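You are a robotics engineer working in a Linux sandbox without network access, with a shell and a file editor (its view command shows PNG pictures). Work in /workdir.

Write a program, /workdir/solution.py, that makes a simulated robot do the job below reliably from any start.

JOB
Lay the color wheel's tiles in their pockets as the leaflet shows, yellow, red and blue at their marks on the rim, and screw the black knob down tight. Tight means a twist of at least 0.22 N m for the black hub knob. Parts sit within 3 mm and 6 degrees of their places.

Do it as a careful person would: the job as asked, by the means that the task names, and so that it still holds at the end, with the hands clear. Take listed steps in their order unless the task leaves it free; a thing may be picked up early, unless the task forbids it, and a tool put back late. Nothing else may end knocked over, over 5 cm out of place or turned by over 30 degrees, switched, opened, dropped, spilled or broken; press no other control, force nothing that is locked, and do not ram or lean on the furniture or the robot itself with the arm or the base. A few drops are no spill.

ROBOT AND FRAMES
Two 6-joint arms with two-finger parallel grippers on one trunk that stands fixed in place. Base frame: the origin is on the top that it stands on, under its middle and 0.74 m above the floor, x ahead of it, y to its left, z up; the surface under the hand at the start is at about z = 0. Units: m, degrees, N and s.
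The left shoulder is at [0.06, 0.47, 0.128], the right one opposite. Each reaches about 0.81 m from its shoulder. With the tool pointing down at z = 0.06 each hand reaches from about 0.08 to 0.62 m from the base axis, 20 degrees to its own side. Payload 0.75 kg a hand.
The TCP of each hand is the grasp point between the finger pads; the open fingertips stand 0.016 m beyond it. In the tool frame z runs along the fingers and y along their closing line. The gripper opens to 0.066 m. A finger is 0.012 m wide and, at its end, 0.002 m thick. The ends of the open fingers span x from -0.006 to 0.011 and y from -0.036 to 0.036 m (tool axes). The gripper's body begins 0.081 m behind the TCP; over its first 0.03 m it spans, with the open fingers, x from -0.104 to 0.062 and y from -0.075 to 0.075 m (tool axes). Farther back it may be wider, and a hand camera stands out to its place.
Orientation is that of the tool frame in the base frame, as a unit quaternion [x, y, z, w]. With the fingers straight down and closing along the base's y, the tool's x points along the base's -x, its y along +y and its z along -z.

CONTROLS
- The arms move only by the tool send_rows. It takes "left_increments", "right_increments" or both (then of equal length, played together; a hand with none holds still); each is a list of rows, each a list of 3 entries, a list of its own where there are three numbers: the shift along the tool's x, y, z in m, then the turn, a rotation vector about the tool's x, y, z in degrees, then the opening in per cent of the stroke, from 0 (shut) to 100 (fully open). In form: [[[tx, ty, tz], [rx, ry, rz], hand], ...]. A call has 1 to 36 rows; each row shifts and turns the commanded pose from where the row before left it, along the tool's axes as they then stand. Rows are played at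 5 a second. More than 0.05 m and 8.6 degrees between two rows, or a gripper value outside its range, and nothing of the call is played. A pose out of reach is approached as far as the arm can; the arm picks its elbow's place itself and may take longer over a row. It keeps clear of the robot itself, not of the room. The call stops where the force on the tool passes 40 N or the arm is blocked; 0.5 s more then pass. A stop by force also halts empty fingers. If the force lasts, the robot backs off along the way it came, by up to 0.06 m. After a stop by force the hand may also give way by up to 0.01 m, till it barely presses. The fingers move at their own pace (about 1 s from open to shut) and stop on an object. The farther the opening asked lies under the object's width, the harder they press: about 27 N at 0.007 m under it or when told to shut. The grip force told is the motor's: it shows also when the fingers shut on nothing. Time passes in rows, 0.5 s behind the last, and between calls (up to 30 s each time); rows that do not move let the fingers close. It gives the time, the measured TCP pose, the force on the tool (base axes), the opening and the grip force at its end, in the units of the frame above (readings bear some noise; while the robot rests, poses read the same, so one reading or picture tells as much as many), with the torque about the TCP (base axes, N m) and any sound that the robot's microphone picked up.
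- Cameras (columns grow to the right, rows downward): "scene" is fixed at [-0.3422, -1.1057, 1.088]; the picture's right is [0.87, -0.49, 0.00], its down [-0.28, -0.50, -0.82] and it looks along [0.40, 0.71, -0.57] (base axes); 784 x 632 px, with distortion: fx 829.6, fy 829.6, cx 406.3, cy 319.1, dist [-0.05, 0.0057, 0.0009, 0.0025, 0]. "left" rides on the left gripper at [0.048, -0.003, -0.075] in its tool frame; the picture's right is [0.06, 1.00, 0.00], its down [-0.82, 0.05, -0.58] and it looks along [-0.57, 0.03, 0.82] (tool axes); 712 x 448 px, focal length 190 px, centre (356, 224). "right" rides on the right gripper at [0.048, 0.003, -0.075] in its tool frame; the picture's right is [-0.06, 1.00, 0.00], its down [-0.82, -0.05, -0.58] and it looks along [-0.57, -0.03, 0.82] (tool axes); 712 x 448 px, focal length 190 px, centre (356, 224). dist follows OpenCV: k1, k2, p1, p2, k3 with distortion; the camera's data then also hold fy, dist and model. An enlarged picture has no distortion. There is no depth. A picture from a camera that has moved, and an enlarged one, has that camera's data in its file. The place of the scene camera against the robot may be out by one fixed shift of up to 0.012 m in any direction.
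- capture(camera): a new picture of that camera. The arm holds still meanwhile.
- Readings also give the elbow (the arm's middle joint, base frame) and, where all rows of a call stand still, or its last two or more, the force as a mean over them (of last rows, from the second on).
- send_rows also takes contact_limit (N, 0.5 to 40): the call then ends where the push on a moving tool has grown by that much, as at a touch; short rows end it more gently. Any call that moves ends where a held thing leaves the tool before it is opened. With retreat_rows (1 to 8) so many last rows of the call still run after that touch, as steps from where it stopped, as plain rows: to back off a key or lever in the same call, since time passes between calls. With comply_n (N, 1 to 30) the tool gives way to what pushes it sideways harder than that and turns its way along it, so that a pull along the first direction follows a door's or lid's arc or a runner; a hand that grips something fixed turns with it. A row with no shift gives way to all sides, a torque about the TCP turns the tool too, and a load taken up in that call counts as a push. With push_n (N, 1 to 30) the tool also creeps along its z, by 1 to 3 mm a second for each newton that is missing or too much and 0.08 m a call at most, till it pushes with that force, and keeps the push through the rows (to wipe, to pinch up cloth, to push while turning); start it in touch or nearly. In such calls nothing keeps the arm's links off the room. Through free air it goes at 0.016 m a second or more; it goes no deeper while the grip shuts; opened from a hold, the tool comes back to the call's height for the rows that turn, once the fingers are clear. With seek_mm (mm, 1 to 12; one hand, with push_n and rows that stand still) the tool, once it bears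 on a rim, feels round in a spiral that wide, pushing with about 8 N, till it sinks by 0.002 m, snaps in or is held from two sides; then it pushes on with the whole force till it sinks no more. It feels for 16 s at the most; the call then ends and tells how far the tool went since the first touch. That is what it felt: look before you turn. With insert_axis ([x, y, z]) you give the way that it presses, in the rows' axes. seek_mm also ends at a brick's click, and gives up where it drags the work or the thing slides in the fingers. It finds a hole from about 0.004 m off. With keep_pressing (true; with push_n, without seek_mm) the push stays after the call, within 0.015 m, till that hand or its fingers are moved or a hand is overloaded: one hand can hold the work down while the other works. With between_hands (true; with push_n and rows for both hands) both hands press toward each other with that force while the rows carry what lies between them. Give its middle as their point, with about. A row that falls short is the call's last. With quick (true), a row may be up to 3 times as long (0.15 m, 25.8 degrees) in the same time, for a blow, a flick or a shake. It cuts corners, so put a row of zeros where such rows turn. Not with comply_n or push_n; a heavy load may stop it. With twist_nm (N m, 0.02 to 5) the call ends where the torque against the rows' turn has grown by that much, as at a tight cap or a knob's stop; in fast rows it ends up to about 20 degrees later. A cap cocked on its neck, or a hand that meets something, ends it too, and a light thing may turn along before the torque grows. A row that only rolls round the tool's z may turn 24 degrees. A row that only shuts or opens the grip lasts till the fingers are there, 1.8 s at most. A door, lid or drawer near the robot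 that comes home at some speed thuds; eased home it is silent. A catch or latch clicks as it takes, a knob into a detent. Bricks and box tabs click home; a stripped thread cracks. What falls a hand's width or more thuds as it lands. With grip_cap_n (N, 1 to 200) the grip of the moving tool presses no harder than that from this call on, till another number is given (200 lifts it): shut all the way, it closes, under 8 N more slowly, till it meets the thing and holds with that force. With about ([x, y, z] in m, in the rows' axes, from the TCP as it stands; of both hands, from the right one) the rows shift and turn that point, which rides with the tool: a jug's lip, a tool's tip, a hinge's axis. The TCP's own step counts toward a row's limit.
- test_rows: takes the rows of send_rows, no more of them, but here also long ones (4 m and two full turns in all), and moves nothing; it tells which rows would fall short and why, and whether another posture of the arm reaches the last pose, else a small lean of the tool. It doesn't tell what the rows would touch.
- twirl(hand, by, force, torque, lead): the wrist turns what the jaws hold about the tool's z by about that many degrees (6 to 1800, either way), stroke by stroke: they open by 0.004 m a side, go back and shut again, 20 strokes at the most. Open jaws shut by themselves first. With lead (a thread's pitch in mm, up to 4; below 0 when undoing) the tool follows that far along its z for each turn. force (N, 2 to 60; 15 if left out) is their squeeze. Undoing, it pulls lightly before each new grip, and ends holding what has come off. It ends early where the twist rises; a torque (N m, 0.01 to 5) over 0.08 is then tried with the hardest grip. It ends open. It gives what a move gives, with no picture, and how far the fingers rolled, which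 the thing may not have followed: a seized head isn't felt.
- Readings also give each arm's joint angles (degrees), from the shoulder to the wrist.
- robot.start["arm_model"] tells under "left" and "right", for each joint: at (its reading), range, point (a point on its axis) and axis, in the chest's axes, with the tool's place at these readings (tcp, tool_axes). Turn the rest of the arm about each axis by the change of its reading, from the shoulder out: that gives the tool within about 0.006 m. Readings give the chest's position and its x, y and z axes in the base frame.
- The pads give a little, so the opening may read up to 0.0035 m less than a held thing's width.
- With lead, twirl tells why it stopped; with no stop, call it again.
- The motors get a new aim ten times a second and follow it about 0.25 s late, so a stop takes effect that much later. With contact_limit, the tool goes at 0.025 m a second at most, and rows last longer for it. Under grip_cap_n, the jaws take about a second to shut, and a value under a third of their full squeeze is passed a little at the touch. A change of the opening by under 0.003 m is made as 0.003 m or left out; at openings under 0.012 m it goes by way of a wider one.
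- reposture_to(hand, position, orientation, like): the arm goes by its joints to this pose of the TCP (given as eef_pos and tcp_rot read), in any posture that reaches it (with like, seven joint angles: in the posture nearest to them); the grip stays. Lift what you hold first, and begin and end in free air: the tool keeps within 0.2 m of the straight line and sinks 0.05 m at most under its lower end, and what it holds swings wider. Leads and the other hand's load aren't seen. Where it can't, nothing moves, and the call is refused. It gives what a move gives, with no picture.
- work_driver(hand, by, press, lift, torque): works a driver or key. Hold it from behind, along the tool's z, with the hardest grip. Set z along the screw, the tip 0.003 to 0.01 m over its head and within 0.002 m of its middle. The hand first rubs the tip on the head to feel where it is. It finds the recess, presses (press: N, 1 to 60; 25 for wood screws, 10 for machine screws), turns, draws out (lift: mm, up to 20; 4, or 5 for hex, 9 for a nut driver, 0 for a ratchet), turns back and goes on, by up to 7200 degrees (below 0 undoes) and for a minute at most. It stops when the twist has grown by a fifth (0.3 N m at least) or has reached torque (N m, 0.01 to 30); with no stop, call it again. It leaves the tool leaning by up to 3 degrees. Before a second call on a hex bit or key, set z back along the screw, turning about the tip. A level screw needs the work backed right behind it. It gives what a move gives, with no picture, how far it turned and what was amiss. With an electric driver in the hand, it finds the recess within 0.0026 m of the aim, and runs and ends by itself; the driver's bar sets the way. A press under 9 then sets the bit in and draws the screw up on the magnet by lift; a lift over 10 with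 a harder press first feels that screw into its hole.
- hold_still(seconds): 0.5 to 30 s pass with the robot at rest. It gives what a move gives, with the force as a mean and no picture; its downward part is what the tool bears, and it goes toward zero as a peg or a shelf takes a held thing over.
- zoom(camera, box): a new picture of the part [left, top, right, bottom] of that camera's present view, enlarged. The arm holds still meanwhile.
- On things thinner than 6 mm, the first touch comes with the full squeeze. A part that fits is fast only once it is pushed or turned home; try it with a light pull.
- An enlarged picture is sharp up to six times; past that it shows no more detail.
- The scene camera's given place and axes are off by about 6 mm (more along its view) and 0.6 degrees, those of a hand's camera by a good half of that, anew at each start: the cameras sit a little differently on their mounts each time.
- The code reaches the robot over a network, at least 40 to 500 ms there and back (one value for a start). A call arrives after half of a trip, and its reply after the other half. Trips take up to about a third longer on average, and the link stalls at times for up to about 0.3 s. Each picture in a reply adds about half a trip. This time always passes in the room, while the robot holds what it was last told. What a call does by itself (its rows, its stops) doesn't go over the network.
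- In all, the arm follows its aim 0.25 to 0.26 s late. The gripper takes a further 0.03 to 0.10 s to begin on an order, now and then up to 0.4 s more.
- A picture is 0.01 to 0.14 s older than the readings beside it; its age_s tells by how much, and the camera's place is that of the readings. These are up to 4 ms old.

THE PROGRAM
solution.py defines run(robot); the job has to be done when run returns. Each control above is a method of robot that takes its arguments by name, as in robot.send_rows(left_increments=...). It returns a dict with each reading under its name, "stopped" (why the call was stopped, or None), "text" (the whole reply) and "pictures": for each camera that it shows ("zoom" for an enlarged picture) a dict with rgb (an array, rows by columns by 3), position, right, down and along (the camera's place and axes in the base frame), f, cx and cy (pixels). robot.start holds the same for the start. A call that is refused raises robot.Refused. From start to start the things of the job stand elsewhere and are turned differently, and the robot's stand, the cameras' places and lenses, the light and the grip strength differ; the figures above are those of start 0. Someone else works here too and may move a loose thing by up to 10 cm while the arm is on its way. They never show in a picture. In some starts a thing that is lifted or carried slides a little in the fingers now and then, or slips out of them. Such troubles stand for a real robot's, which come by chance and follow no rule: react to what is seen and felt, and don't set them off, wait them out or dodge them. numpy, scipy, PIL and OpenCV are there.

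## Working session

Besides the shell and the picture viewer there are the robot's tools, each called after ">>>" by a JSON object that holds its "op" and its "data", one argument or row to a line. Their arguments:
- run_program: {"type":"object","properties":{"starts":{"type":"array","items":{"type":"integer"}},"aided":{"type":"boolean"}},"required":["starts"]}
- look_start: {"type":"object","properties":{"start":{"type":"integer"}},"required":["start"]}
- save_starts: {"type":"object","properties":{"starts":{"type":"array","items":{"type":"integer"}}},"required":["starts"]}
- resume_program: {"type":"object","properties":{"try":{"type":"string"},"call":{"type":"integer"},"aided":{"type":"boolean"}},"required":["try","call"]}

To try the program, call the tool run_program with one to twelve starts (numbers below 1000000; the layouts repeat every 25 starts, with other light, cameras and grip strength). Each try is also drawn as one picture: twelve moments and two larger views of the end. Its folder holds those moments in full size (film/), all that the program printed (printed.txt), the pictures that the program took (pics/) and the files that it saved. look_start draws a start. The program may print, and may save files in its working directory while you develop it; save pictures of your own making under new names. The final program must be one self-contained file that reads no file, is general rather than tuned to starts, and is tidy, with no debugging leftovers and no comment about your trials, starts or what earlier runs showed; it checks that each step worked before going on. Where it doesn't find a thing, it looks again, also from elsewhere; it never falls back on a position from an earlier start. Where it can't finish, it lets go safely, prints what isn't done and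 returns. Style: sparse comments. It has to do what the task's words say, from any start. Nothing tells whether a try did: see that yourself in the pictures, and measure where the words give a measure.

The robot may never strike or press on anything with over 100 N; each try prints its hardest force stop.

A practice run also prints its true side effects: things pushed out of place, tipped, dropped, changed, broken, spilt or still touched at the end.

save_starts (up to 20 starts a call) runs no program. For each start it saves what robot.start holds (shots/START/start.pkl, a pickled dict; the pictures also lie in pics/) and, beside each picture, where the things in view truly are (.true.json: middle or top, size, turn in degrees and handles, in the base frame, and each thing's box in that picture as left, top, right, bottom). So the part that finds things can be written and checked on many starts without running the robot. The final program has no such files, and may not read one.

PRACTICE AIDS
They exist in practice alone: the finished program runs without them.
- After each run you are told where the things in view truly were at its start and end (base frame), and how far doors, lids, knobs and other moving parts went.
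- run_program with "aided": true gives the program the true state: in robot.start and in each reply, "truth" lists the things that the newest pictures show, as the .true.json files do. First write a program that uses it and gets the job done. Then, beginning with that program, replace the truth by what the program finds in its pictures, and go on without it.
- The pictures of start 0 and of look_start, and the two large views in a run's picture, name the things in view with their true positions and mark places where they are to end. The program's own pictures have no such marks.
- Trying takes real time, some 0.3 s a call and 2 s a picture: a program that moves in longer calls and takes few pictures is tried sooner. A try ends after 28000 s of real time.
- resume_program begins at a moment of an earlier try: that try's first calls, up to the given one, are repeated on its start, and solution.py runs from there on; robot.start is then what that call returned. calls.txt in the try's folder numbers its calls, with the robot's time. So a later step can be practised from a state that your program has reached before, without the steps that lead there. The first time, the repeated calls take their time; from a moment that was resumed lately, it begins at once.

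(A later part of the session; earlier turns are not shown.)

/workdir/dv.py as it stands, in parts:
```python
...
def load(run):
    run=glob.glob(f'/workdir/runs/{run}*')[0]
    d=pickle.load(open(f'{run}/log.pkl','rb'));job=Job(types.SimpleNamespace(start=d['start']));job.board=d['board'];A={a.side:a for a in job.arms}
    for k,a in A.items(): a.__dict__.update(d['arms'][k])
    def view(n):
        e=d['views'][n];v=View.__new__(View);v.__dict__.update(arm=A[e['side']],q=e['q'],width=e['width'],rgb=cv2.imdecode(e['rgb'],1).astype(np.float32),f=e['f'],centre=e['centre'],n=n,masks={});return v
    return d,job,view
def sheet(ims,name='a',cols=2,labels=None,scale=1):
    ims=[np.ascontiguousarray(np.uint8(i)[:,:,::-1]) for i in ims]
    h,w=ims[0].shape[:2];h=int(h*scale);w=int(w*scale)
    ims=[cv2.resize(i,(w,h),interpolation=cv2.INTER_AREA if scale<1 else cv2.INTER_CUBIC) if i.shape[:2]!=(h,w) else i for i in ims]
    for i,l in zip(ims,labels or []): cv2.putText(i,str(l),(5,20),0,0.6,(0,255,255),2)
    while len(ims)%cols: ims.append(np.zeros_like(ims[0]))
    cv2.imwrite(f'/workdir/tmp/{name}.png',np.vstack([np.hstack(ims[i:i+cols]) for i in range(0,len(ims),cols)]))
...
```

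```bash
cd /workdir && sed -n 361,702p src/p4.py; cat src/dev.py; cat st.py dv.py
```

```text
            point = transform(self.board, tile.pocket[:3, 3])
            yaw = yaw_of(arm.pose() @ frame(DOWN)) + turn * DEG
            view = self.look_at(arm, point, 0.11, yaw) if turn else arm.look()
            if view is not None:
                board = self.track_board(view, [(tile, self.board @ tile.pocket)])
                tile.seat = self.seat_of(tile, view, board)
                if tile.seat is not None:
                    return True
        return False

    def inspect(self):
        """Looks the board over from several sides; a tile that none shows in place is not laid."""
        doubtful = self.laid
        arm = self.nearest_arm(self.board[:3, 3])
        for turn in (-90, 90, 0, 180, -45, 135):
            view = doubtful and self.look_at(arm, self.board[:3, 3] + RIM_TOP * UP, 0.12, turn * DEG)
            if view:
                with suppress(Trouble):
                    board = self.track_board(view)
                    doubtful = [tile for tile in doubtful if self.seat_of(tile, view, board) is None]
        for tile in doubtful:
            tile.pose, tile.seat = self.board @ tile.seat, None

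    # Planning

    def plan_grasp(self, arm, part, start, end):
        """The best (cost, tool pose in the part's frame) with which the arm gets it from start to end."""
        options = sorted((cost + abs(turn) / 90 + 2 * (tilt > 12 and self.by_pots(start)), tilt, turn)
                         for tilt, cost in TILTS.items() for turn in range(-180, 180, 15))
        best = (np.inf, None)
        x, z = part.grip_point
        for cost, tilt, turn in options:
            if cost >= best[0]:
                break
            grasp = (frame(rot_z(turn * DEG) @ DOWN @ rot_y(tilt * DEG), (0, 0, z - 0.01 + abs(tilt) * 1e-4))
                     @ flat(-x, 0, -0.01))
            poses = [pose @ grasp for pose in (start, end)]
            poses += [raised(pose, CLEAR + 0.018 - pose[2, 3]) for pose in poses]
            slack = min(arm.slack(arm.joints(pose)) for pose in poses)
            if slack > 0:
                room = min(self.clearance(arm, pose) for pose in poses)
                cost += (max(0, 0.025 - room) / 0.008) ** 2 + max(0, 1.5 - slack / (6 * DEG))
                cost += sum(other is arm and np.linalg.norm(difference(failed, grasp)[3:]) < 25 * DEG
                            for other, failed in part.failed)
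                if room > 0 and cost < best[0]:
                    best = cost, grasp
        return best

    def relay_spots(self, part):
        """Free places on the table between the arms, as poses of the part, roomiest first."""
        cells = grid((0.3, 0.0), 0.32, 0.004, 0)
        free = (np.linalg.norm(cells - self.board[:3, 3], axis=2) > BOARD_RADIUS) & (cells[..., 0] > 0.06)
        free &= self.arms[0].leaflet.distance(cells.reshape(-1, 3)).reshape(free.shape) > 0
        free = np.uint8(free)
        others = [other for other in self.tiles + [self.knob] if other is not part and other.pose is not None]
        for outline in self.blocked + [transform(other.pose, other.outline) for other in others]:
            cv2.fillPoly(free, [np.int32(np.round((outline - cells[0, 0])[:, :2] / 0.004))], 0)
        room = cv2.distanceTransform(free, cv2.DIST_L2, 5) * 0.004
        spots = cells[::2, ::2].reshape(-1, 3)
        reach = np.max([np.linalg.norm((spots - arm.shoulder)[:, :2], axis=1) for arm in self.arms], axis=0)
        spots, reach = spots[reach < 0.6], reach[reach < 0.6]
        rated = []
        for yaw in np.arange(24) * 15 * DEG:
            outline = spots[:, None] + part.outline[::2] @ rot_z(yaw).T
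            gap = sample(room, (outline - cells[0, 0])[..., :2] / 0.004).min(1)
            rating = (np.minimum(gap, 0.025) - 0.5 * np.maximum(0, reach - 0.55)
                      - 0.3 * np.maximum(0, 0.17 - spots[:, 0]))
            rating[gap < 0.007] = -np.inf
            rated += [(rating[k], flat(*spots[k], yaw)) for k in np.argsort(-rating)[:2] if rating[k] > -1]
        return [spot for _, spot in sorted(rated, key=lambda item: -item[0])]

    def plan_move(self, part):
        """The arm and grasp for the part's next move, and the spot where it changes hands, if it must."""
        goal = self.board @ part.pocket
        plans = [(*self.plan_grasp(arm, part, part.pose, goal), arm, None) for arm in self.arms]
        if min(plan[0] for plan in plans) > 2.5:
            for arm, other in (self.arms, self.arms[::-1]):
                if self.plan_grasp(arm, part, part.pose, part.pose)[1] is None:
                    continue
                for spot in self.relay_spots(part)[:8]:
                    cost, grasp = self.plan_grasp(arm, part, part.pose, spot)
                    plans.append((2 + cost + self.plan_grasp(other, part, spot, goal)[0], grasp, arm, spot))
        cost, grasp, arm, spot = min(plans, key=lambda plan: plan[0])
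        if cost == np.inf:
            raise Trouble(f"no arm can take the {part.name} to its place")
        print(part.name, arm.side, '%.1f' % cost, 'turn %.0f tilt %.0f' % (yaw_of(grasp @ frame(DOWN)) / DEG, tilt_of(grasp) / DEG), part.pose[:3, 3] / MM, None if spot is None else spot[:2, 3] / MM, 't', arm.reply['time_s'])  #D
        return arm, grasp, spot

    # Handling

    def pick(self, arm, part, grasp):
        arm.anchor()
        lift, askew = 0.05, tilt_of(part.pose) > 4 * DEG
        self.travel(arm, raised(part.pose @ grasp, lift), CLEAR, WIDE)
        for attempt in range(8):
            view = arm.look()
            height, tilt = (1.5, 4) if askew else (0.7, 0.2)
            fit = part.fit([view], part.pose, spread(5 if lift else 1.5, height, tilt, 5), 8 if lift else 6)
            print(' pick', view.n, '%.2f %d' % (fit.share, fit.tried), difference(part.pose, fit.pose) * DEVU, difference(raised(fit.pose @ grasp, lift), view.tool) * DEVU)  #D
            if fit.share < 0.7 or fit.tried < 12:
                raise Trouble(f"the {part.name} is not where it was")
            part.pose = fit.pose
            goal = part.pose @ grasp
            miss = difference(raised(goal, lift), view.tool)
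            if not lift and np.abs(miss[:3] / [1.6, 2.0, 2.0]).max() < (1 + 0.12 * attempt) * MM:
                break
            lift = 0.02 if np.abs(miss[:2]).max() > (0.007 if lift else 0.004) else 0
            arm.go(arm.joints(raised(goal, lift)), part.opening)
        else:
            raise Trouble(f"the hand did not settle on the {part.name}")
        arm.grip(0)
        print(' width', arm.width, arm.reply[arm.side + '_finger_force'], difference(view.tool, arm.pose()) * DEVU)  #D
        if not part.thickness[0] < arm.width < part.thickness[1]:
            raise Trouble(f"the {part.name} was missed")
        arm.part, arm.held = part, invert(arm.pose()) @ part.pose
        arm.held[1, 3] -= transform(arm.held, part.handle).mean(0)[1]

    def set_down(self, arm, spot=None):
        """Steers the held part into its pocket, or onto a spot on the table."""
        part = arm.part
        target = self.board @ part.pocket if spot is None else spot
        floor = CLEAR if self.by_pots(arm.pose()) or self.by_pots(target) else CARRY
        self.travel(arm, raised(target, CARRY - target[2, 3]) @ invert(arm.held), floor, step=0.03)
        aims = pushes = all_pushes = doubts = 0
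        for attempt in range(24):
            view = arm.look()
            if arm.width < part.thickness[0]:
                raise Trouble(f"the {part.name} slipped out of the fingers")
            seen = self.find_held(view, arm, attempt == 0, pushes > 0 and spot is None)
            if seen is None:
                seen, doubts = arm.held, doubts + (3 if spot is None else 0)
            if not pushes:
                held = seen
            if spot is None:
                target = self.track_board(view, [(part, view.tool @ seen)]) @ part.pocket
            felt = difference(target, view.tool @ held)
            height, miss = felt[2], (felt + difference(target, view.tool @ seen)) / 2
            entering = difference(target, arm.pose(arm.swung(arm.q, part.entry - height)) @ held)
            overhang = part.overhang(miss if pushes else entering) if spot is None else 0
            print(' set', 'S', aims, pushes, view.n, '%.2f %d' % (self.dbg2[0].share, self.dbg2[0].tried), self.dbg2[1] * DEVU, '| %.2f %d' % (self.dbg[0].share, self.dbg[0].tried) if spot is None else '', (self.dbg[1] * DEVU)[[0, 1, 2, 5]] if spot is None else '', '|', (miss if pushes else entering) * DEVU, '%.1f h %.1f' % (overhang / MM, height / MM))  #D
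            # From the bevel of the ribs, a tile slides home by itself.
            deep = min(part.home + 0.0006 * (all_pushes - 1), part.bevel) if spot is None else 0.001 * (1 + pushes)
            perched = spot is None and abs(difference(held, seen)[3]) > 2.5 * DEG
            if pushes and miss[2] < deep and overhang < 1.5 * MM and not perched:
                return
            if pushes == 3 and spot is not None:
                self.blocked.append(transform(spot, part.outline))
                raise Trouble(f"something lies under the {part.name}")
            near = height < part.hover + 0.006
            doubts += not near
            if doubts > 5:
                raise Trouble(f"the {part.name} cannot be steered")
            if pushes < 3 and near and overhang < (1.2 if pushes else 0.9 + 0.25 * aims) * MM:
                pushes, all_pushes = pushes + 1, all_pushes + 1
                arm.go(arm.swung(arm.q, -height - 0.0015 * pushes), step=0.004, touching=True)
            elif part.overhang(miss) > 0.012:
                self.travel(arm, raised(target, CARRY - target[2, 3]) @ invert(held), CARRY, step=0.03)
                pushes = 0
            else:
                aims, pushes = 0 if pushes else aims + near, 0
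                aim = arm.joints(raised(target, part.entry) @ invert(held))
                arm.go(arm.swung(aim, part.hover - part.entry))
        raise Trouble(f"the {part.name} did not go down")

    def let_go(self, arm, width):
        if arm.part is not None:
            arm.part.pose = arm.pose() @ arm.held
        arm.part = None
        arm.grip(width)
        arm.go(arm.lifted(arm.q, CLEAR), step=0.012)

    def recover(self, arm):
        """Puts down what the hand still holds, where it came from if it can, and draws back."""
        part = arm.part
        if part is not None and arm.width > part.thickness[0]:
            origin = part.pose
            with suppress(Trouble):
                arm.go(arm.lifted(arm.q, CARRY))
            arm.anchor()
            gaps = np.linalg.norm(transform(origin, part.outline) - self.board[:3, 3], axis=1) - BOARD_RADIUS
            vacant = [origin] if self.on_table(origin) and gaps.min() > 0 else []
            for spot in vacant + self.relay_spots(part):
                pose = levelled(spot) @ invert(arm.held)
                if arm.slack(arm.joints(pose)) > 0 and self.clearance(arm, pose) > 0.005:
                    with suppress(Trouble):
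                        self.set_down(arm, levelled(spot))
                    break
        with suppress(Trouble):
            self.let_go(arm, max(arm.width + 0.012, 0.025))
        arm.anchor()

    def bring(self, part):
        """Brings a part to its place on the board."""
        lost = part.pose is None
        for _ in range(8):
            if lost:
                self.search(part)
            arm, grasp, spot = self.plan_move(part)
            try:
                self.pick(arm, part, grasp)
                self.set_down(arm, spot)
                self.let_go(arm, part.opening - 0.005)
                if spot is None and (part is self.knob or self.is_seated(part, arm)):
                    return
                lost = spot is None
            except Trouble as trouble:
                print(f"Trying again: {trouble}.")
                arm.look()  #D
                self.recover(arm)
                lost = True
                part.failed.append((arm, grasp))
        raise Trouble(f"the {part.name} could not be put in its place")

    def grip_knob(self, arm):
        """Takes the knob on its stud, upright and centred, with the wrist wound back."""
        for attempt in range(6):
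            view = arm.look()
            board = self.track_board(view, [(self.knob, self.knob.pose)])
            self.knob.pose = raised(self.board, self.knob_height(view, board))
            facing = np.arctan2(*(board[:3, 3] - arm.shoulder)[1::-1])
            goal = frame(rot_z(facing + STROKE) @ DOWN, transform(board, (KNOB_HOME + 0.036) * UP))
            miss = difference(goal, view.tool)
            print(' grip | %.2f' % self.dbg[0].share, (self.dbg[1] * DEVU)[[0, 1, 5]], miss * DEVU)  #D
            if np.abs(miss[:3] / [1, 1, 2]).max() < (1.5 + 0.3 * attempt) * MM and tilt_of(view.tool) < 3 * DEG:
                break
            arm.go(arm.joints(goal), 0.042)
        arm.relax(goal)
        arm.grip(0)
        if not Knob.thickness[0] < arm.width < Knob.thickness[1]:
            raise Trouble("the knob is not on its stud")

    def knob_height(self, view, board):
        fit = max((self.knob.fit([view], raised(board, z), spread(0.8, 2.5, 1, 0), 5)
                   for z in (KNOB_HOME + 0.002, THREAD_TOP - 0.002)), key=lambda fit: fit.agreed)
        print(' knob', view.n, '%.2f %d' % (fit.share, fit.tried), difference(board, fit.pose) * DEVU)  #D
        return difference(board, fit.pose)[2] if fit.share > 0.55 else self.knob.pose[2, 3]

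    def tighten(self, arm):
        """Turns on in small steps, as the board would spin under too hard a twist."""
        start = arm.q[5]
        for _ in range(30):
            if arm.q[5] > min(start + 40 * DEG, STROKE + 20 * DEG):
                break
            arm.roll(np.clip(25 * (FINAL_TWIST - arm.twist), 1.5, 4) * DEG, 5 * DEG)
            print(' tighten %.2f %.1f %.1f' % (arm.twist, arm.q[5] / DEG, arm.command[5] / DEG), arm.width)  #D
            if arm.twist > FINAL_TWIST:
                return True
        return False

    def screw_down(self):
        arm = self.nearest_arm(self.board[:3, 3])
        facing = np.arctan2(*(self.board[:3, 3] - arm.shoulder)[1::-1])
        self.travel(arm, frame(rot_z(facing + STROKE) @ DOWN, self.board[:3, 3] + (CLEAR + 0.018) * UP), CLEAR, WIDE)
        try:
            for _ in range(16):
                self.grip_knob(arm)
                resisted = arm.roll(STROKE - arm.q[5], 5 * DEG, twist_nm=0.15)
                print(' stroke %.2f' % arm.twist, arm.reply[arm.side + '_force'], arm.width)  #D
                if resisted and self.tighten(arm):
                    break
                arm.grip(0.042)
                arm.roll(-STROKE - arm.q[5], 20 * DEG)
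            else:
                raise Trouble("the knob does not draw tight")
        finally:
            self.let_go(arm, 0.042)
        view = arm.look()
        if self.knob_height(view, self.track_board(view, [(self.knob, self.knob.pose)])) > KNOB_HOME + 0.004:
            raise Trouble("the knob jammed before it was down")
        self.tight = True

    # The job

    def prepare(self):
        left, right = self.arms
        for arm in self.arms:
            arm.anchor()
        self.park(right)
        overview = self.calibrate(left)
        for y in (0, 0.08, -0.08):
            view = self.look_at(left, self.board[:3, 3] + [0.15, y, 0], 0.3, 0.0, 15)
            leaflet = view and find_leaflet(view, self.board)
            if leaflet:
                self.expect_leaflet(leaflet)
                break
        self.note(overview)
        self.note(view)
        self.survey(left)
        self.note(self.calibrate(right))
        view = self.look_at(right, transform(right.leaflet.pose, [0, -right.leaflet.half - 0.08, 0]), 0.25, 0.0)
        if view:
            right.leaflet = shift_leaflet(view, right.leaflet, -1)
        self.survey(right)
        print('missing at first', [t.name for t in self.tiles + [self.knob] if t.pose is None])  #D
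        self.sweep(self.tiles + [self.knob], (-0.35, 0.1))
        print('missing', [t.name for t in self.tiles + [self.knob] if t.pose is None])  #D

    def lay_tiles(self):
        for _ in range(3):
            for tile in self.tiles:
                if tile.seat is None:
                    try:
                        self.bring(tile)
                    except Trouble as trouble:
                        print(f"Going on without it: {trouble}.")
            self.inspect()
            if len(self.laid) == len(self.tiles):
                return
        raise Trouble("not every tile is laid")

    def fasten(self):
        engaged = False
        for _ in range(3):
            if not engaged:
                self.bring(self.knob)
            try:
                return self.screw_down()
            except Trouble as trouble:
                print(f"Trying again: {trouble}.")
                engaged = self.knob.pose[2, 3] < THREAD_TOP - 0.002
        raise Trouble("the knob could not be screwed down")


def run(robot):
    job = Job(robot)
    dev_start(robot)  #D
    try:
        job.prepare()
        job.lay_tiles()
        job.fasten()
    except (Trouble, robot.Refused) as trouble:
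        print(f"Stopped: {trouble}.")
    except Exception: traceback.print_exc(file=__import__('sys').stdout)  #D
    for arm in job.arms:
        with suppress(Trouble, robot.Refused):
            if arm.part is not None:
                job.recover(arm)
            job.park(arm)
    undone = [f"the {tile.name} is not laid" for tile in job.tiles if tile.seat is None]
    undone += [] if job.tight else ["the knob is not screwed down"]
    print("Not done: " + "; ".join(undone) + "." if undone else "Done.")
    dev_save(job, robot.start)  #D
import pickle, time, traceback
np.set_printoptions(precision=1, suppress=True, linewidth=250, floatmode='fixed')
DEVU = np.r_[[1000] * 3, [1 / DEG] * 3]
DEVLOG = []
def dev_view(view):
    a = view.arm; view.n = len(DEVLOG)
    DEVLOG.append(dict(side=a.side, q=view.q, width=view.width, rgb=cv2.imencode('.png', view.rgb.astype(np.uint8))[1], f=view.f, centre=view.centre, command=a.command.copy(), heading=a.heading.copy(), reply={k: v for k, v in a.reply.items() if k not in ('pictures', 'arm_model')}))
def dev_save(job, start):
    pickle.dump(dict(start=start, views=DEVLOG, arms={a.side: dict(errors=a.errors, mount=a.mount, balance=a.balance) for a in job.arms}, board=job.board), open('log.pkl', 'wb'))
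    print('\n' * 3 + '.' * 2400)
def dev_start(robot):
    global DEVSEED
    DEVSEED = int(abs(robot.start['left_eef_pos'][0]) * 1e4)
import re,sys,glob,numpy as np,collections
runs=[r for a in sys.argv[1:] for r in sorted(glob.glob(f'/workdir/runs/{a}*'))]
S=collections.defaultdict(list);seats=[];picks=[];down=[]
for r in runs:
    L=open(r+'/printed.txt').read().split('\n');print('==',r.split('/')[-1])
    cur=[]
    for i,l in enumerate(L):
        if re.match(r'Trying|Going|Stopped|Not done|Traceback|!!|tight route| board\?| fallen|missing \[.+\]|\w+Error',l) and 'torque grew' not in l: print('  ',i+1,l[:200])
        if l.startswith(' set') and l.count('|')==2:
            w=l.split();cur.append((w[1],int(w[2]),int(w[3]),float(w[-3]),float(w[-1]),float(w[5])))
        elif l.startswith(' seat'):
            w=l.split();seats.append((float(w[5]),float(w[-1]),bool(cur)))
            if cur:
                S[cur[0][0]].append((len(cur),sum(c[2]==1 for c in cur),sum(c[2]>0 for c in cur)));down.append(cur[-1][3:])
            cur=[]
        elif not l.startswith('  wide'): cur=[]
for k,v in S.items():
    v=np.array(v);print(k,len(v),'looks %.1f max %d; descents %.2f; first ok %.2f; pushes %.2f'%(v[:,0].mean(),v[:,0].max(),v[:,1].mean(),(v[:,1]==1).mean(),v[:,2].mean()))
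s=np.array(seats);np.set_printoptions(precision=2,suppress=True)
for f in (1,0):
    t=s[s[:,2]==f]
    if len(t): print('seat' if f else 'inspect',len(t),'share',np.percentile(t[:,0],[0,2,10,50]),'overhang',np.percentile(t[:,1],[50,90,98,100]))
d=np.array(down);print('down overhang',np.percentile(d[:,0],[50,90,100]),'h',np.percentile(d[:,1],[0,10,50,90,100]),'share',np.percentile(d[:,2],[0,10,50]))
import pickle,time,sys,types,collections,glob
exec(''.join(open(f'/workdir/src/{n}.py').read() for n in ('p1','p2','p3','p4','dev')))
def load(run):
    run=glob.glob(f'/workdir/runs/{run}*')[0]
    d=pickle.load(open(f'{run}/log.pkl','rb'));job=Job(types.SimpleNamespace(start=d['start']));job.board=d['board'];A={a.side:a for a in job.arms}
    for k,a in A.items(): a.__dict__.update(d['arms'][k])
    def view(n):
        e=d['views'][n];v=View.__new__(View);v.__dict__.update(arm=A[e['side']],q=e['q'],width=e['width'],rgb=cv2.imdecode(e['rgb'],1).astype(np.float32),f=e['f'],centre=e['centre'],n=n,masks={});return v
    return d,job,view
def sheet(ims,name='a',cols=2,labels=None,scale=1):
    ims=[np.ascontiguousarray(np.uint8(i)[:,:,::-1]) for i in ims]
    h,w=ims[0].shape[:2];h=int(h*scale);w=int(w*scale)
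    ims=[cv2.resize(i,(w,h),interpolation=cv2.INTER_AREA if scale<1 else cv2.INTER_CUBIC) if i.shape[:2]!=(h,w) else i for i in ims]
    for i,l in zip(ims,labels or []): cv2.putText(i,str(l),(5,20),0,0.6,(0,255,255),2)
    while len(ims)%cols: ims.append(np.zeros_like(ims[0]))
    cv2.imwrite(f'/workdir/tmp/{name}.png',np.vstack([np.hstack(ims[i:i+cols]) for i in range(0,len(ims),cols)]))
def dots(v,sets,z=2):
    im=cv2.resize(np.uint8(v.rgb),None,fx=z,fy=z,interpolation=cv2.INTER_CUBIC)
    for uv,c in sets:
        for u in (uv+.5)*z-.5: cv2.circle(im,(int(u[0]*16),int(u[1]*16)),14,c,-1,cv2.LINE_AA,4)
    return im
if __name__=='__main__':
    d,job,view=load(sys.argv[1]);ns=[int(x) for x in sys.argv[2:]]
    sheet([view(n).rgb[:380] for n in ns],labels=ns,cols=2 if len(ns)<7 else 3,scale=1 if len(ns)<7 else .7)
```

```bash
cd /workdir && for s in 202 206 210; do f=runs/023_start$s/printed.txt; n=$(grep -n "did not go down" $f | head -1 | cut -d: -f1); echo == $s; sed -n "$((n-30)),$((n+14))p" $f | cut -c1-200; done
```

```text
== 202
 pick 239 0.93 55 [-0.7  1.1 -0.2  0.0  0.0  0.3] [-2.1 -0.7 -3.0  0.1 -0.5  0.4]
 pick 240 1.00 25 [-0.3  0.2  0.1  0.0  0.0 -0.1] [ 0.6 -0.4  2.9 -0.3  0.1  0.1]
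 pick 241 1.00 25 [ 0.0 -0.1 -0.1  0.0  0.0  0.3] [-0.9  0.8  2.6 -0.2  0.1  0.1]
 pick 242 0.92 24 [-0.2  0.1  0.1  0.0  0.0  0.3] [-0.9  0.8  2.2 -0.2  0.1  0.1]
 width 0.0104 33.3 [ 0.4 -0.5 -0.5  0.1  0.0 -0.0]
 set S 0 0 243 0.85 27 [-0.4  0.1  1.1  0.1  0.6 -1.4] | 0.90 780 [ 0.6  0.2 -0.2 -0.0] | [-7.0  0.1  3.5 -0.9  4.6 -1.2] 7.1 h 42.1
 set S 0 0 244 1.00 27 [ 0.2  0.0  0.3 -0.0  0.1  0.7] | 0.81 654 [0.1 0.4 0.3 0.0] | [ 0.4  0.9  3.0 -0.0  0.1  0.5] 0.7 h 8.3
 set S 0 1 245 0.89 28 [-0.6 -0.0  0.2  0.2  1.0  0.8] | 0.81 639 [-0.2 -0.1  0.2  0.0] | [ 1.3  1.3  6.8  0.2 -0.2  0.7] 1.5 h 6.8
 set S 0 0 246 0.96 27 [ 0.3  0.1  0.2 -0.0  0.0  1.1] | 0.82 655 [ 0.2 -0.2  0.0 -0.0] | [-1.6  0.6  3.0  0.0 -0.2  0.8] 1.6 h 9.0
 set S 1 0 247 0.96 28 [-0.1 -0.2  0.4  0.0  0.2 -0.1] | 0.82 649 [-0.1  0.2 -0.1  0.0] | [-0.5 -1.6  3.0  0.1  0.0 -1.4] 2.1 h 8.3
 set S 2 0 248 1.00 27 [ 0.2  0.0  0.3 -0.0  0.1  0.6] | 0.81 656 [ 0.2 -0.2 -0.3 -0.0] | [ 0.1 -0.5  3.0 -0.0 -0.1  0.8] 0.5 h 8.5
 set S 2 1 249 0.89 27 [-0.5 -0.1  0.2  0.3  0.9  0.3] | 0.80 643 [-0.1 -0.2  0.1  0.0] | [0.8 0.1 6.8 0.1 0.0 0.8] 0.9 h 6.9
  wide 0.82 0.96 [-1.3  0.0  2.3  0.2  3.0  0.9]
 set S 2 2 250 0.82 28 [-0.7  0.0  0.2  0.1  0.8  0.9] | 0.82 642 [0.1 0.2 0.3 0.0] | [ 1.1  0.2  6.9 -0.1  0.4  1.2] 1.2 h 7.0
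 set S 2 3 251 0.86 28 [-0.7 -0.1  0.1  0.2  0.7  0.6] | 0.81 646 [-0.4 -0.2  0.3  0.0] | [ 2.4  0.6  6.8  0.0 -0.1  1.0] 2.4 h 6.9
 set S 0 0 252 1.00 27 [0.0 0.0 0.4 0.0 0.2 0.1] | 0.82 659 [ 0.3 -0.1  0.0 -0.0] | [ 0.5  1.8  3.0  0.3  0.2 -0.4] 1.4 h 9.2
 set S 1 0 253 1.00 27 [-0.1  0.0  0.4  0.0  0.2  0.6] | 0.82 653 [-0.1 -0.1 -0.0  0.0] | [ 0.7  1.1  3.1  0.1 -0.1  0.7] 0.9 h 10.5
 set S 1 1 254 0.89 28 [-0.7 -0.0  0.2  0.3  1.3  0.1] | 0.81 632 [-0.2  0.4  0.5  0.0] | [ 1.1  0.3  6.7  0.0 -0.3  0.6] 1.1 h 6.8
 set S 1 2 255 0.86 28 [-0.6  0.1  0.2  0.1  1.1  0.9] | 0.82 635 [-0.1  0.0  0.5 -0.0] | [ 1.1  0.4  6.7 -0.1 -0.4  1.0] 1.2 h 6.8
 set S 1 3 256 0.86 28 [-0.6  0.0  0.0  0.1 -0.1  0.7] | 0.81 641 [ 0.2  0.0  0.3 -0.0] | [ 1.2  0.4  6.7 -0.2 -0.7  1.0] 1.2 h 6.9
 set S 0 0 257 1.00 27 [ 0.2  0.0  0.3 -0.0  0.1  0.9] | 0.81 645 [-0.1 -0.1  0.0 -0.0] | [-1.1  1.4  3.0  0.1 -0.3  0.3] 1.9 h 8.0
 set S 1 0 258 1.00 27 [ 0.1  0.1  0.3 -0.0  0.1  0.7] | 0.81 647 [-0.0 -0.2  0.1 -0.0] | [-1.0  1.1  3.0  0.1 -0.1 -0.0] 1.4 h 8.4
 set S 2 0 259 1.00 27 [0.0 0.1 0.4 0.0 0.2 0.6] | 0.83 653 [ 0.0  0.2 -0.0  0.0] | [ 0.7  0.2  3.0  0.1 -0.1 -0.3] 0.7 h 8.7
 set S 2 1 260 0.89 28 [-0.6 -0.1  0.2  0.4  1.2 -0.1] | 0.81 644 [0.0 0.0 0.3 0.0] | [ 1.5 -0.0  6.8  0.4  0.1 -0.7] 1.5 h 6.9
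 set S 0 0 261 1.00 27 [ 0.0 -0.1  0.3  0.0  0.2  0.2] | 0.82 658 [-0.0 -0.2 -0.1 -0.0] | [ 0.3  0.3  3.1 -0.0  0.0 -0.6] 0.6 h 10.7
 set S 0 1 262 0.89 28 [-0.5 -0.1  0.3  0.4  1.2 -0.2] | 0.81 643 [0.0 0.1 0.6 0.0] | [ 0.9  1.4  6.7  0.5 -0.0 -0.6] 1.5 h 6.7
 set S 0 0 263 1.00 27 [ 0.1 -0.1  0.3  0.0  0.2 -0.0] | 0.82 645 [ 0.1 -0.4  0.0 -0.0] | [-2.7 -0.1  3.0 -0.2  0.7  0.1] 2.7 h 8.0
 set S 1 0 264 1.00 27 [ 0.1  0.0  0.3 -0.0  0.2  0.6] | 0.83 657 [-0.1  0.2 -0.1  0.0] | [-0.4 -0.0  3.0 -0.2  0.1  0.8] 0.5 h 9.5
 set S 1 1 265 0.89 27 [-0.6  0.0  0.2  0.2  1.1  0.3] | 0.82 642 [0.1 0.3 0.2 0.0] | [ 1.9  0.6  6.6  0.1 -0.3  0.7] 1.9 h 6.7
 set S 0 0 266 1.00 27 [ 0.1  0.0  0.3 -0.0  0.2  0.1] | 0.82 648 [-0.1 -0.2 -0.1 -0.0] | [ 1.0  0.3  3.0  0.0 -0.1 -0.7] 1.2 h 7.8
Trying again: the light orange tile did not go down.
 set S 0 0 268 1.00 27 [ 0.3  0.2  0.1 -0.1  0.3  1.0]   | [-10.2   4.6   3.6   4.2   3.7   0.6] 0.0 h 58.8
 set S 0 0 269 1.00 27 [-0.0 -0.2  0.2  0.1  0.0  0.7]   | [-0.0 -1.1  3.0  0.1  0.1  1.0] 0.0 h 8.7
 set S 0 1 270 1.00 27 [ 0.0 -0.2  0.1  0.1  0.1  0.5]   | [ 0.0 -0.5  1.1 -0.1 -0.0  0.9] 0.0 h 1.2
 search 271
knob? 271 [213.6 -43.2  -0.3] 1.00 30
 search 272
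knob? 272 [213.5 -42.8  -0.2] 1.00 58
 flat 1.00
light orange tile left 1.3 turn 30 tilt 0 [296.7 -48.9   0.0] None t 883.9
 pick 273 1.00 55 [-0.4 -0.0 -0.6 -0.0  0.0  0.2] [  1.6  -1.6 -17.7   1.5  -0.4   0.3]
 pick 274 0.95 37 [ 0.7 -1.2 -0.3 -0.0  0.0  0.6] [-1.2  1.9  2.1  0.1  0.5  0.2]
 width 0.0104 32.6 [-0.4 -0.5 -0.2  0.3 -0.1  0.0]
 set S 0 0 275 0.90 31 [ 0.4  0.7 -0.3 -0.2 -0.0 -0.9] | 0.90 838 [-0.2  0.2 -0.5 -0.1] | [-5.0  3.2  3.4 -0.9  3.4 -0.6] 5.8 h 37.0
 set S 0 0 276 0.97 31 [-0.3  0.0  0.5  0.1  0.0 -0.1] | 0.85 671 [ 0.4  0.3  0.0 -0.0] | [ 0.1 -1.3  3.0  0.1 -0.0 -0.2] 1.2 h 7.8
== 206
 set S 0 1 163 0.85 26 [-0.5 -0.0  0.3  0.3  1.4 -0.1] | 0.77 466 [-0.1 -0.1  0.6 -0.0] | [-1.1 -0.4  1.8  0.3  0.5  0.6] 1.3 h 1.9
 seat light red tile 164 0.96 54 [-0.3 -0.3  0.3  0.0 -0.0  0.3] 0.5
light yellow tile left 0.0 turn 0 tilt 0 [252.6 518.9   0.0] None t 632.2
 pick 165 1.00 55 [-1.2  0.3  0.8  0.0 -0.0 -0.4] [-2.1 -0.4 -0.1 -0.0  0.1 -0.5]
 pick 166 1.00 26 [-0.3 -0.1  0.2  0.0  0.0  0.4] [-1.7 -0.1  0.2 -0.1  0.2  0.0]
 width 0.0104 33.3 [ 1.3 -0.2  0.9  0.3 -0.2  0.4]
 set S 0 0 167 0.93 28 [-0.9 -0.1  1.6  0.1  0.8  0.3] | 0.93 651 [-0.2  0.0  0.4  0.0] | [-4.9  3.6  3.5  2.9  4.0  0.1] 5.7 h 40.5
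 set S 0 0 168 1.00 28 [-0.2 -0.1  0.5  0.0  0.3 -0.4] | 0.82 525 [-0.1 -0.3  0.1 -0.1] | [ 0.1  0.1  3.0  0.0  0.4 -0.3] 0.2 h 10.3
 set S 0 1 169 0.86 29 [-0.7  0.0  0.3  0.2  0.9 -1.0] | 0.81 509 [-0.0  0.2  0.4 -0.0] | [ 0.7 -0.9  7.0 -0.2  0.3 -0.7] 0.8 h 7.1
 set S 0 2 170 1.00 28 [-0.1 -0.0  0.3  0.1  1.6 -0.7] | 0.81 510 [-0.3  0.1 -0.1 -0.0] | [ 0.1 -0.9  6.0  0.0  0.9 -0.6] 0.9 h 6.1
 set S 0 3 171 1.00 28 [ 0.3 -0.0  0.1  0.1  0.3 -0.7] | 0.79 503 [ 0.3 -0.1  0.1  0.0] | [ 0.1 -1.1  5.3  0.0  0.3 -0.6] 1.1 h 5.6
 set S 0 0 172 1.00 27 [ 0.9  0.1 -0.4 -0.0 -0.1 -0.6] | 0.83 515 [-0.0  0.1  0.3  0.0] | [ 0.6 -0.2  3.0 -0.1 -0.5 -0.3] 0.6 h 8.1
 set S 0 1 173 1.00 28 [ 0.3  0.0  0.1 -0.0  0.5 -0.8] | 0.83 503 [ 0.1 -0.1  0.3 -0.0] | [ 0.2 -0.3  4.8 -0.3 -0.5 -0.4] 0.2 h 4.6
 set S 0 2 174 1.00 28 [ 0.3  0.0  0.1  0.0  0.5 -0.8] | 0.84 500 [-0.1 -0.1  0.3  0.0] | [ 0.2 -0.3  4.8 -0.2 -0.3 -0.4] 0.3 h 4.6
 set S 0 3 175 1.00 28 [ 0.3  0.0  0.1 -0.0  0.6 -0.8] | 0.82 503 [ 0.1  0.0  0.2 -0.0] | [ 0.3 -0.5  4.8 -0.2 -0.3 -0.3] 0.4 h 4.6
 set S 0 0 176 0.93 27 [ 1.1  0.1 -0.3 -0.0 -0.1 -0.9] | 0.82 535 [0.2 0.1 0.7 0.0] | [-0.8 -0.8  3.0 -0.2  0.4 -0.3] 1.2 h 9.6
 set S 1 0 177 0.93 27 [ 1.0  0.1 -0.0  0.0  0.1 -0.9] | 0.82 526 [-0.0 -0.1  0.2 -0.0] | [ 0.8 -0.1  3.0  0.0  0.1  0.1] 0.8 h 10.6
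 set S 1 1 178 1.00 28 [ 0.3  0.0  0.1 -0.1  0.4 -0.8] | 0.84 502 [-0.1  0.2  0.1 -0.0] | [ 0.4  0.2  5.0 -0.2  0.0  0.2] 0.4 h 5.0
 set S 1 2 179 1.00 28 [ 0.3  0.0  0.0 -0.1  0.4 -0.8] | 0.84 502 [ 0.0 -0.1  0.2  0.0] | [ 0.4  0.2  5.0 -0.2  0.0  0.2] 0.4 h 4.9
 set S 1 3 180 1.00 28 [ 0.3  0.0  0.0 -0.1  0.4 -0.8] | 0.83 504 [-0.0  0.1  0.2 -0.0] | [ 0.4  0.2  5.0 -0.1  0.1  0.2] 0.4 h 4.9
 set S 0 0 181 1.00 27 [ 0.9  0.2 -0.3 -0.0 -0.1 -0.8] | 0.83 514 [ 0.1 -0.1  0.4  0.0] | [-0.2  0.9  3.0 -0.1 -0.1  0.3] 1.0 h 6.5
 set S 1 0 182 1.00 27 [ 0.9  0.1 -0.4 -0.0 -0.1 -0.9] | 0.82 533 [0.3 0.1 0.7 0.0] | [-0.2  2.1  3.0  0.2 -0.1 -0.3] 2.0 h 9.2
 set S 2 0 183 1.00 27 [ 1.0  0.1 -0.3 -0.0 -0.1 -0.8] | 0.84 532 [-0.2 -0.1  0.4 -0.0] | [ 0.6 -0.0  3.0 -0.0  0.0 -0.0] 0.6 h 10.6
 set S 2 1 184 1.00 28 [ 0.4  0.0  0.0  0.1  0.3 -0.7] | 0.82 504 [-0.1  0.1  0.1 -0.0] | [ 0.5 -1.4  4.7 -0.2  0.2  0.1] 1.1 h 4.6
 set S 2 2 185 1.00 28 [ 0.5 -0.0 -0.1  0.0 -0.1 -0.8] | 0.80 507 [-0.0 -0.1 -0.0  0.0] | [ 0.8 -1.8  4.6 -0.2  0.0  0.0] 1.5 h 4.5
 set S 0 0 186 0.96 27 [ 0.9  0.0 -0.3 -0.0 -0.1 -0.7] | 0.82 522 [0.2 0.1 0.2 0.0] | [ 1.1 -1.2  3.0  0.1  0.1  0.0] 1.5 h 9.0
 set S 1 0 187 0.96 27 [ 0.9  0.0 -0.3 -0.0 -0.1 -0.6] | 0.83 523 [-0.0 -0.0  0.2  0.0] | [ 0.8 -0.9  3.0  0.1  0.1  0.1] 1.1 h 9.2
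 set S 1 1 188 1.00 28 [ 0.3 -0.0  0.1  0.1  0.4 -0.7] | 0.83 503 [-0.1 -0.0  0.2 -0.0] | [ 0.2 -1.0  4.6 -0.1 -0.1  0.1] 0.8 h 4.4
 set S 1 2 189 1.00 28 [ 0.4 -0.0  0.0  0.1  0.3 -0.7] | 0.82 501 [-0.0  0.1  0.2  0.0] | [ 0.2 -1.2  4.5 -0.1 -0.1  0.0] 1.0 h 4.3
 set S 1 3 190 1.00 28 [ 0.4 -0.0  0.0  0.1  0.3 -0.7] | 0.82 502 [ 0.1 -0.1  0.2 -0.0] | [ 0.2 -1.4  4.4 -0.1 -0.1  0.1] 1.1 h 4.3
Trying again: the light yellow tile did not go down.
 set S 0 0 192 1.00 26 [ 1.6  0.1  0.1 -0.0  0.2 -0.6]   | [-27.1   8.2   7.2   4.5  15.5  -0.8] 0.0 h 60.2
 set S 0 0 193 0.96 26 [-0.3 -0.0  0.4  0.0  0.2 -0.0]   | [ 1.4  0.1  3.1 -0.1 -0.3  0.3] 0.0 h 8.2
 set S 0 1 194 1.00 27 [-1.2 -0.0  0.3  0.1  0.1 -1.1]   | [ 1.2 -0.4  1.3 -0.1 -0.3 -0.3] 0.0 h 1.3
 search 195
 search 196
 flat 0.99
light yellow tile left 0.3 turn -30 tilt 0 [250.8 520.8   0.0] None t 709.1
 pick 197 1.00 55 [ 0.1 -0.8 -0.1  0.0  0.0 -0.0] [ 0.4  1.3 -0.2  0.1 -0.3  0.1]
 pick 198 1.00 28 [-0.2  0.3  0.5 -0.0 -0.0  0.3] [-0.7  0.9  0.2  0.0 -0.3  0.1]
 width 0.0104 33.0 [ 0.8  0.0 -0.3 -0.0  0.3  0.1]
 set S 0 0 199 1.00 32 [-0.5 -0.4  0.7  0.2 -0.0 -0.9] | 0.90 701 [-0.0 -0.1  0.1  0.0] | [-4.3  5.4  3.4  3.0  2.7 -1.1] 7.1 h 37.6
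 set S 0 0 200 0.97 32 [ 0.0  0.1  0.1 -0.0  0.1  0.6] | 0.80 552 [-0.1  0.1  0.2  0.0] | [-0.8 -1.4  3.0 -0.2  0.1  0.5] 1.8 h 8.8
 set S 1 0 201 0.97 32 [ 0.1  0.1  0.1 -0.1  0.1  0.6] | 0.79 524 [-0.0  0.1  0.0 -0.0] | [ 0.2 -0.0  3.0 -0.0 -0.3 -0.2] 0.2 h 6.2
 set S 1 1 202 1.00 31 [-0.1  0.1  0.5 -0.3  0.4  0.8] | 0.79 473 [ 0.0 -0.2  0.5 -0.0] | [-0.3  0.5  0.6  0.1 -0.0 -0.1] 0.6 h 0.4
== 210
 seat light red tile 174 0.94 51 [-0.1  0.2  0.2  0.0 -0.0 -0.2] 0.3
light yellow tile left 0.0 turn 0 tilt 0 [332.0 521.6   0.0] None t 744.3
 pick 175 0.98 55 [-0.2 -1.6  1.3  0.0 -0.0 -0.7] [-0.1  1.9  0.7  0.0  0.2 -0.7]
 pick 176 1.00 26 [-0.0 -0.0 -0.0 -0.0  0.0  0.2] [-0.7  1.9  0.4  0.1  0.0  0.2]
 width 0.0105 26.9 [ 0.2  0.4  1.2 -0.4 -0.0  0.2]
 set S 0 0 177 0.93 28 [-0.3 -0.1  1.6  0.2  0.8  0.5] | 0.96 616 [ 0.1 -0.5  0.2 -0.0] | [-8.1  3.1  3.4  3.1  4.1  0.8] 8.5 h 38.2
 set S 0 0 178 1.00 27 [0.1 0.1 0.4 0.0 0.2 0.3] | 0.91 507 [0.1 0.2 0.3 0.0] | [-0.3 -1.5  3.0 -0.2  0.2  0.4] 1.6 h 9.4
 set S 1 0 179 1.00 27 [-0.1  0.1  0.5  0.0  0.3  0.3] | 0.90 506 [ 0.2 -0.2  0.5 -0.0] | [-0.0 -0.3  3.0  0.1  0.1 -0.1] 0.3 h 9.7
 set S 1 1 180 1.00 27 [-0.1 -0.1  0.2  0.4  0.9  0.8] | 0.90 486 [-0.1  0.0  0.3  0.0] | [-0.4 -0.8  5.2  0.1  0.2  0.1] 0.9 h 5.4
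 set S 1 2 181 0.96 27 [-0.0 -0.1  0.2  0.2  0.9  1.1] | 0.89 490 [-0.2 -0.0  0.1  0.0] | [-0.4 -1.2  4.9 -0.1  0.3  0.2] 1.3 h 5.1
 set S 0 0 182 0.88 26 [0.7 0.0 0.4 0.0 0.3 1.3] | 0.91 507 [ 0.2 -0.0  0.4 -0.0] | [ 0.8  0.4  3.0  0.0 -0.1  0.8] 0.9 h 9.9
 set S 0 1 183 1.00 27 [ 0.2  0.1 -0.0 -0.1  0.3  1.5] | 0.89 489 [-0.2  0.1  0.0  0.0] | [ 1.1  0.0  5.4 -0.3 -0.3  1.0] 1.3 h 5.7
 set S 0 0 184 0.85 27 [ 0.7  0.1  0.1 -0.0  0.1  1.6] | 0.90 510 [ 0.0 -0.2  0.4 -0.0] | [ 1.2  0.1  3.0 -0.2 -0.3  0.1] 1.2 h 9.4
 set S 1 0 185 0.93 27 [0.7 0.2 0.4 0.0 0.3 1.5] | 0.90 505 [0.2 0.0 0.6 0.0] | [ 0.5  2.0  3.0  0.4  0.1 -0.2] 1.5 h 8.7
 set S 2 0 186 0.93 27 [ 0.7  0.1 -0.0 -0.1  0.1  1.7] | 0.90 510 [-0.0  0.0  0.6 -0.0] | [-0.4 -0.5  3.0 -0.2  0.0  0.5] 0.7 h 8.4
 set S 2 1 187 0.96 27 [ 0.1 -0.1  0.1  0.2  0.5  1.7] | 0.89 485 [-0.2  0.1  0.0  0.0] | [-0.4 -1.0  4.6 -0.3  0.0  0.5] 1.2 h 4.5
 set S 2 2 188 0.96 27 [ 0.1 -0.1  0.1  0.2  0.7  1.6] | 0.89 485 [-0.0 -0.1  0.1 -0.0] | [-0.2 -1.2  4.5 -0.3  0.1  0.5] 1.2 h 4.4
 set S 0 0 189 0.96 27 [ 0.6  0.0 -0.3 -0.1 -0.1  1.7] | 0.91 508 [ 0.2 -0.1  0.4  0.0] | [-0.3  0.1  3.0 -0.0 -0.2 -0.0] 0.3 h 9.6
 set S 0 1 190 1.00 27 [ 0.1 -0.0  0.1  0.1  0.7  1.6] | 0.89 495 [-0.3  0.2  0.1 -0.0] | [ 0.1 -0.3  5.1  0.1 -0.2 -0.2] 0.3 h 4.9
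 set S 0 2 191 1.00 27 [ 0.0 -0.1  0.2  0.0  0.8  1.6] | 0.88 495 [ 0.0 -0.0  0.3  0.1] | [ 0.1 -0.5  5.0  0.3  0.1 -0.3] 0.4 h 4.8
 set S 0 3 192 1.00 27 [ 0.1 -0.0  0.2  0.2  0.8  2.3] | 0.89 498 [ 0.0 -0.0 -0.0 -0.0] | [ 0.1 -1.0  4.7  0.5  0.3 -0.0] 0.8 h 4.5
 set S 0 0 193 0.93 27 [ 0.8  0.1 -0.2 -0.0 -0.0  2.2] | 0.89 512 [-0.0 -0.1  0.4 -0.0] | [ 0.0 -1.1  3.0 -0.2  0.1  0.5] 1.1 h 7.7
 set S 1 0 194 0.93 27 [ 0.7  0.1 -0.0 -0.0  0.1  2.4] | 0.91 513 [0.2 0.3 0.6 0.0] | [ 0.1 -0.6  3.0 -0.1  0.2  0.2] 0.6 h 8.0
 set S 1 1 195 1.00 27 [0.2 0.0 0.0 0.0 0.5 2.1] | 0.87 494 [-0.2 -0.2  0.2  0.0] | [ 0.6 -0.5  5.1 -0.1 -0.1 -0.2] 0.7 h 5.1
 set S 1 2 196 1.00 27 [ 0.2  0.1  0.1 -0.1  0.6  2.3] | 0.88 492 [ 0.1 -0.1  0.1 -0.0] | [ 0.5 -0.4  5.1 -0.2 -0.0 -0.3] 0.6 h 5.1
 set S 1 3 197 1.00 27 [ 0.3  0.1  0.0 -0.1  0.6  2.5] | 0.90 492 [-0.1  0.2  0.3 -0.0] | [ 0.4 -0.4  5.1 -0.1  0.1 -0.1] 0.5 h 5.0
 set S 0 0 198 0.93 27 [ 0.9  0.2 -0.2 -0.0 -0.0  2.3] | 0.90 505 [ 0.1 -0.0  0.5  0.0] | [ 1.1  0.5  3.0 -0.2 -0.2 -0.2] 1.3 h 7.3
 set S 1 0 199 0.93 27 [ 0.9  0.2  0.3 -0.0  0.2  2.4] | 0.91 513 [ 0.1  0.1  0.5 -0.0] | [-0.3  1.8  3.0  0.2  0.4 -0.0] 1.8 h 9.2
  wide 0.85 0.85 [ 0.8  0.1 -0.1 -0.4  0.6  2.7]
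 set S 2 0 200 0.85 26 [ 0.8  0.2  0.1 -0.1  0.1  2.8] | 0.92 521 [ 0.0 -0.3  0.3  0.0] | [ 2.5 -1.0  3.0 -0.4 -0.3  0.5] 2.8 h 11.3
Trying again: the light yellow tile did not go down.
 set S 0 0 202 1.00 25 [ 1.5 -0.0 -0.1 -0.2 -0.1  1.4]   | [-7.4 16.2  4.8  9.7  4.7  1.4] 0.0 h 56.3
 set S 0 0 203 0.96 25 [-0.3  0.3  0.3 -0.0  0.1  1.5]   | [ 1.0 -0.4  3.0 -0.1 -0.1  1.5] 0.0 h 8.8
 set S 0 1 204 1.00 27 [-1.3  0.2  0.3 -0.1  0.1  5.8]   | [ 0.3  1.0  1.8  0.1 -0.2  3.5] 0.0 h 1.7
 search 205
 search 206
 flat 1.00
light yellow tile left 0.3 turn -30 tilt 0 [332.8 520.8   0.0] None t 836.7
 pick 207 0.98 55 [-0.1 -0.3  1.3 -0.0 -0.0 -0.0] [ 0.3  0.1  0.0  0.2 -0.2  0.0]
 pick 208 1.00 28 [ 0.2  0.0 -0.1 -0.0  0.0  0.2] [-0.2  0.3 -1.1  0.0 -0.0 -0.2]
 width 0.0105 26.7 [ 0.6 -0.5  0.8  0.2 -0.1  0.1]
 set S 0 0 209 0.94 32 [ 0.2 -0.6 -0.3  0.4  0.0 -0.6] | 0.94 686 [-0.4  0.3  0.3  0.0] | [-6.0  2.1  3.4  3.5  3.1 -0.3] 6.4 h 36.7
 set S 0 0 210 0.97 31 [-0.2 -0.0  0.1 -0.3  0.2  0.2] | 0.83 526 [ 0.1 -0.1  0.3 -0.0] | [-0.1 -1.6  3.0 -0.4 -0.1  0.2] 1.5 h 9.0
 set S 1 0 211 0.97 31 [-0.2  0.0  0.1 -0.3  0.2  0.3] | 0.86 515 [0.1 0.1 0.4 0.0] | [-0.2  0.6  3.0  0.0 -0.0  0.2] 0.7 h 7.7
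 set S 1 1 212 0.88 33 [-1.6  0.7  0.4 -2.1 -0.9  0.6] | 0.85 471 [-0.1 -0.1  0.1  0.0] | [-0.4  0.8  3.1 -0.7 -0.7  0.1] 0.9 h 3.0
```

```bash
cd /workdir && cat > t16.py <<'E'
from dv import *
ims=[];lab=[]
for run,ns in (('023_start202',(242,244,245,249)),('023_start206',(166,168,173,179)),('023_start210',(176,179,190,196))):
    d,job,view=load(run)
    for n in ns:
        v=view(n);ims.append(cv2.resize(v.rgb[150:330,246:466],None,fx=2.2,fy=2.2,interpolation=cv2.INTER_CUBIC).clip(0,255));lab.append(f'{run[-3:]} {n}')
sheet(ims,cols=4,labels=lab)
E
python t16.py
```

```text
(no output)
```

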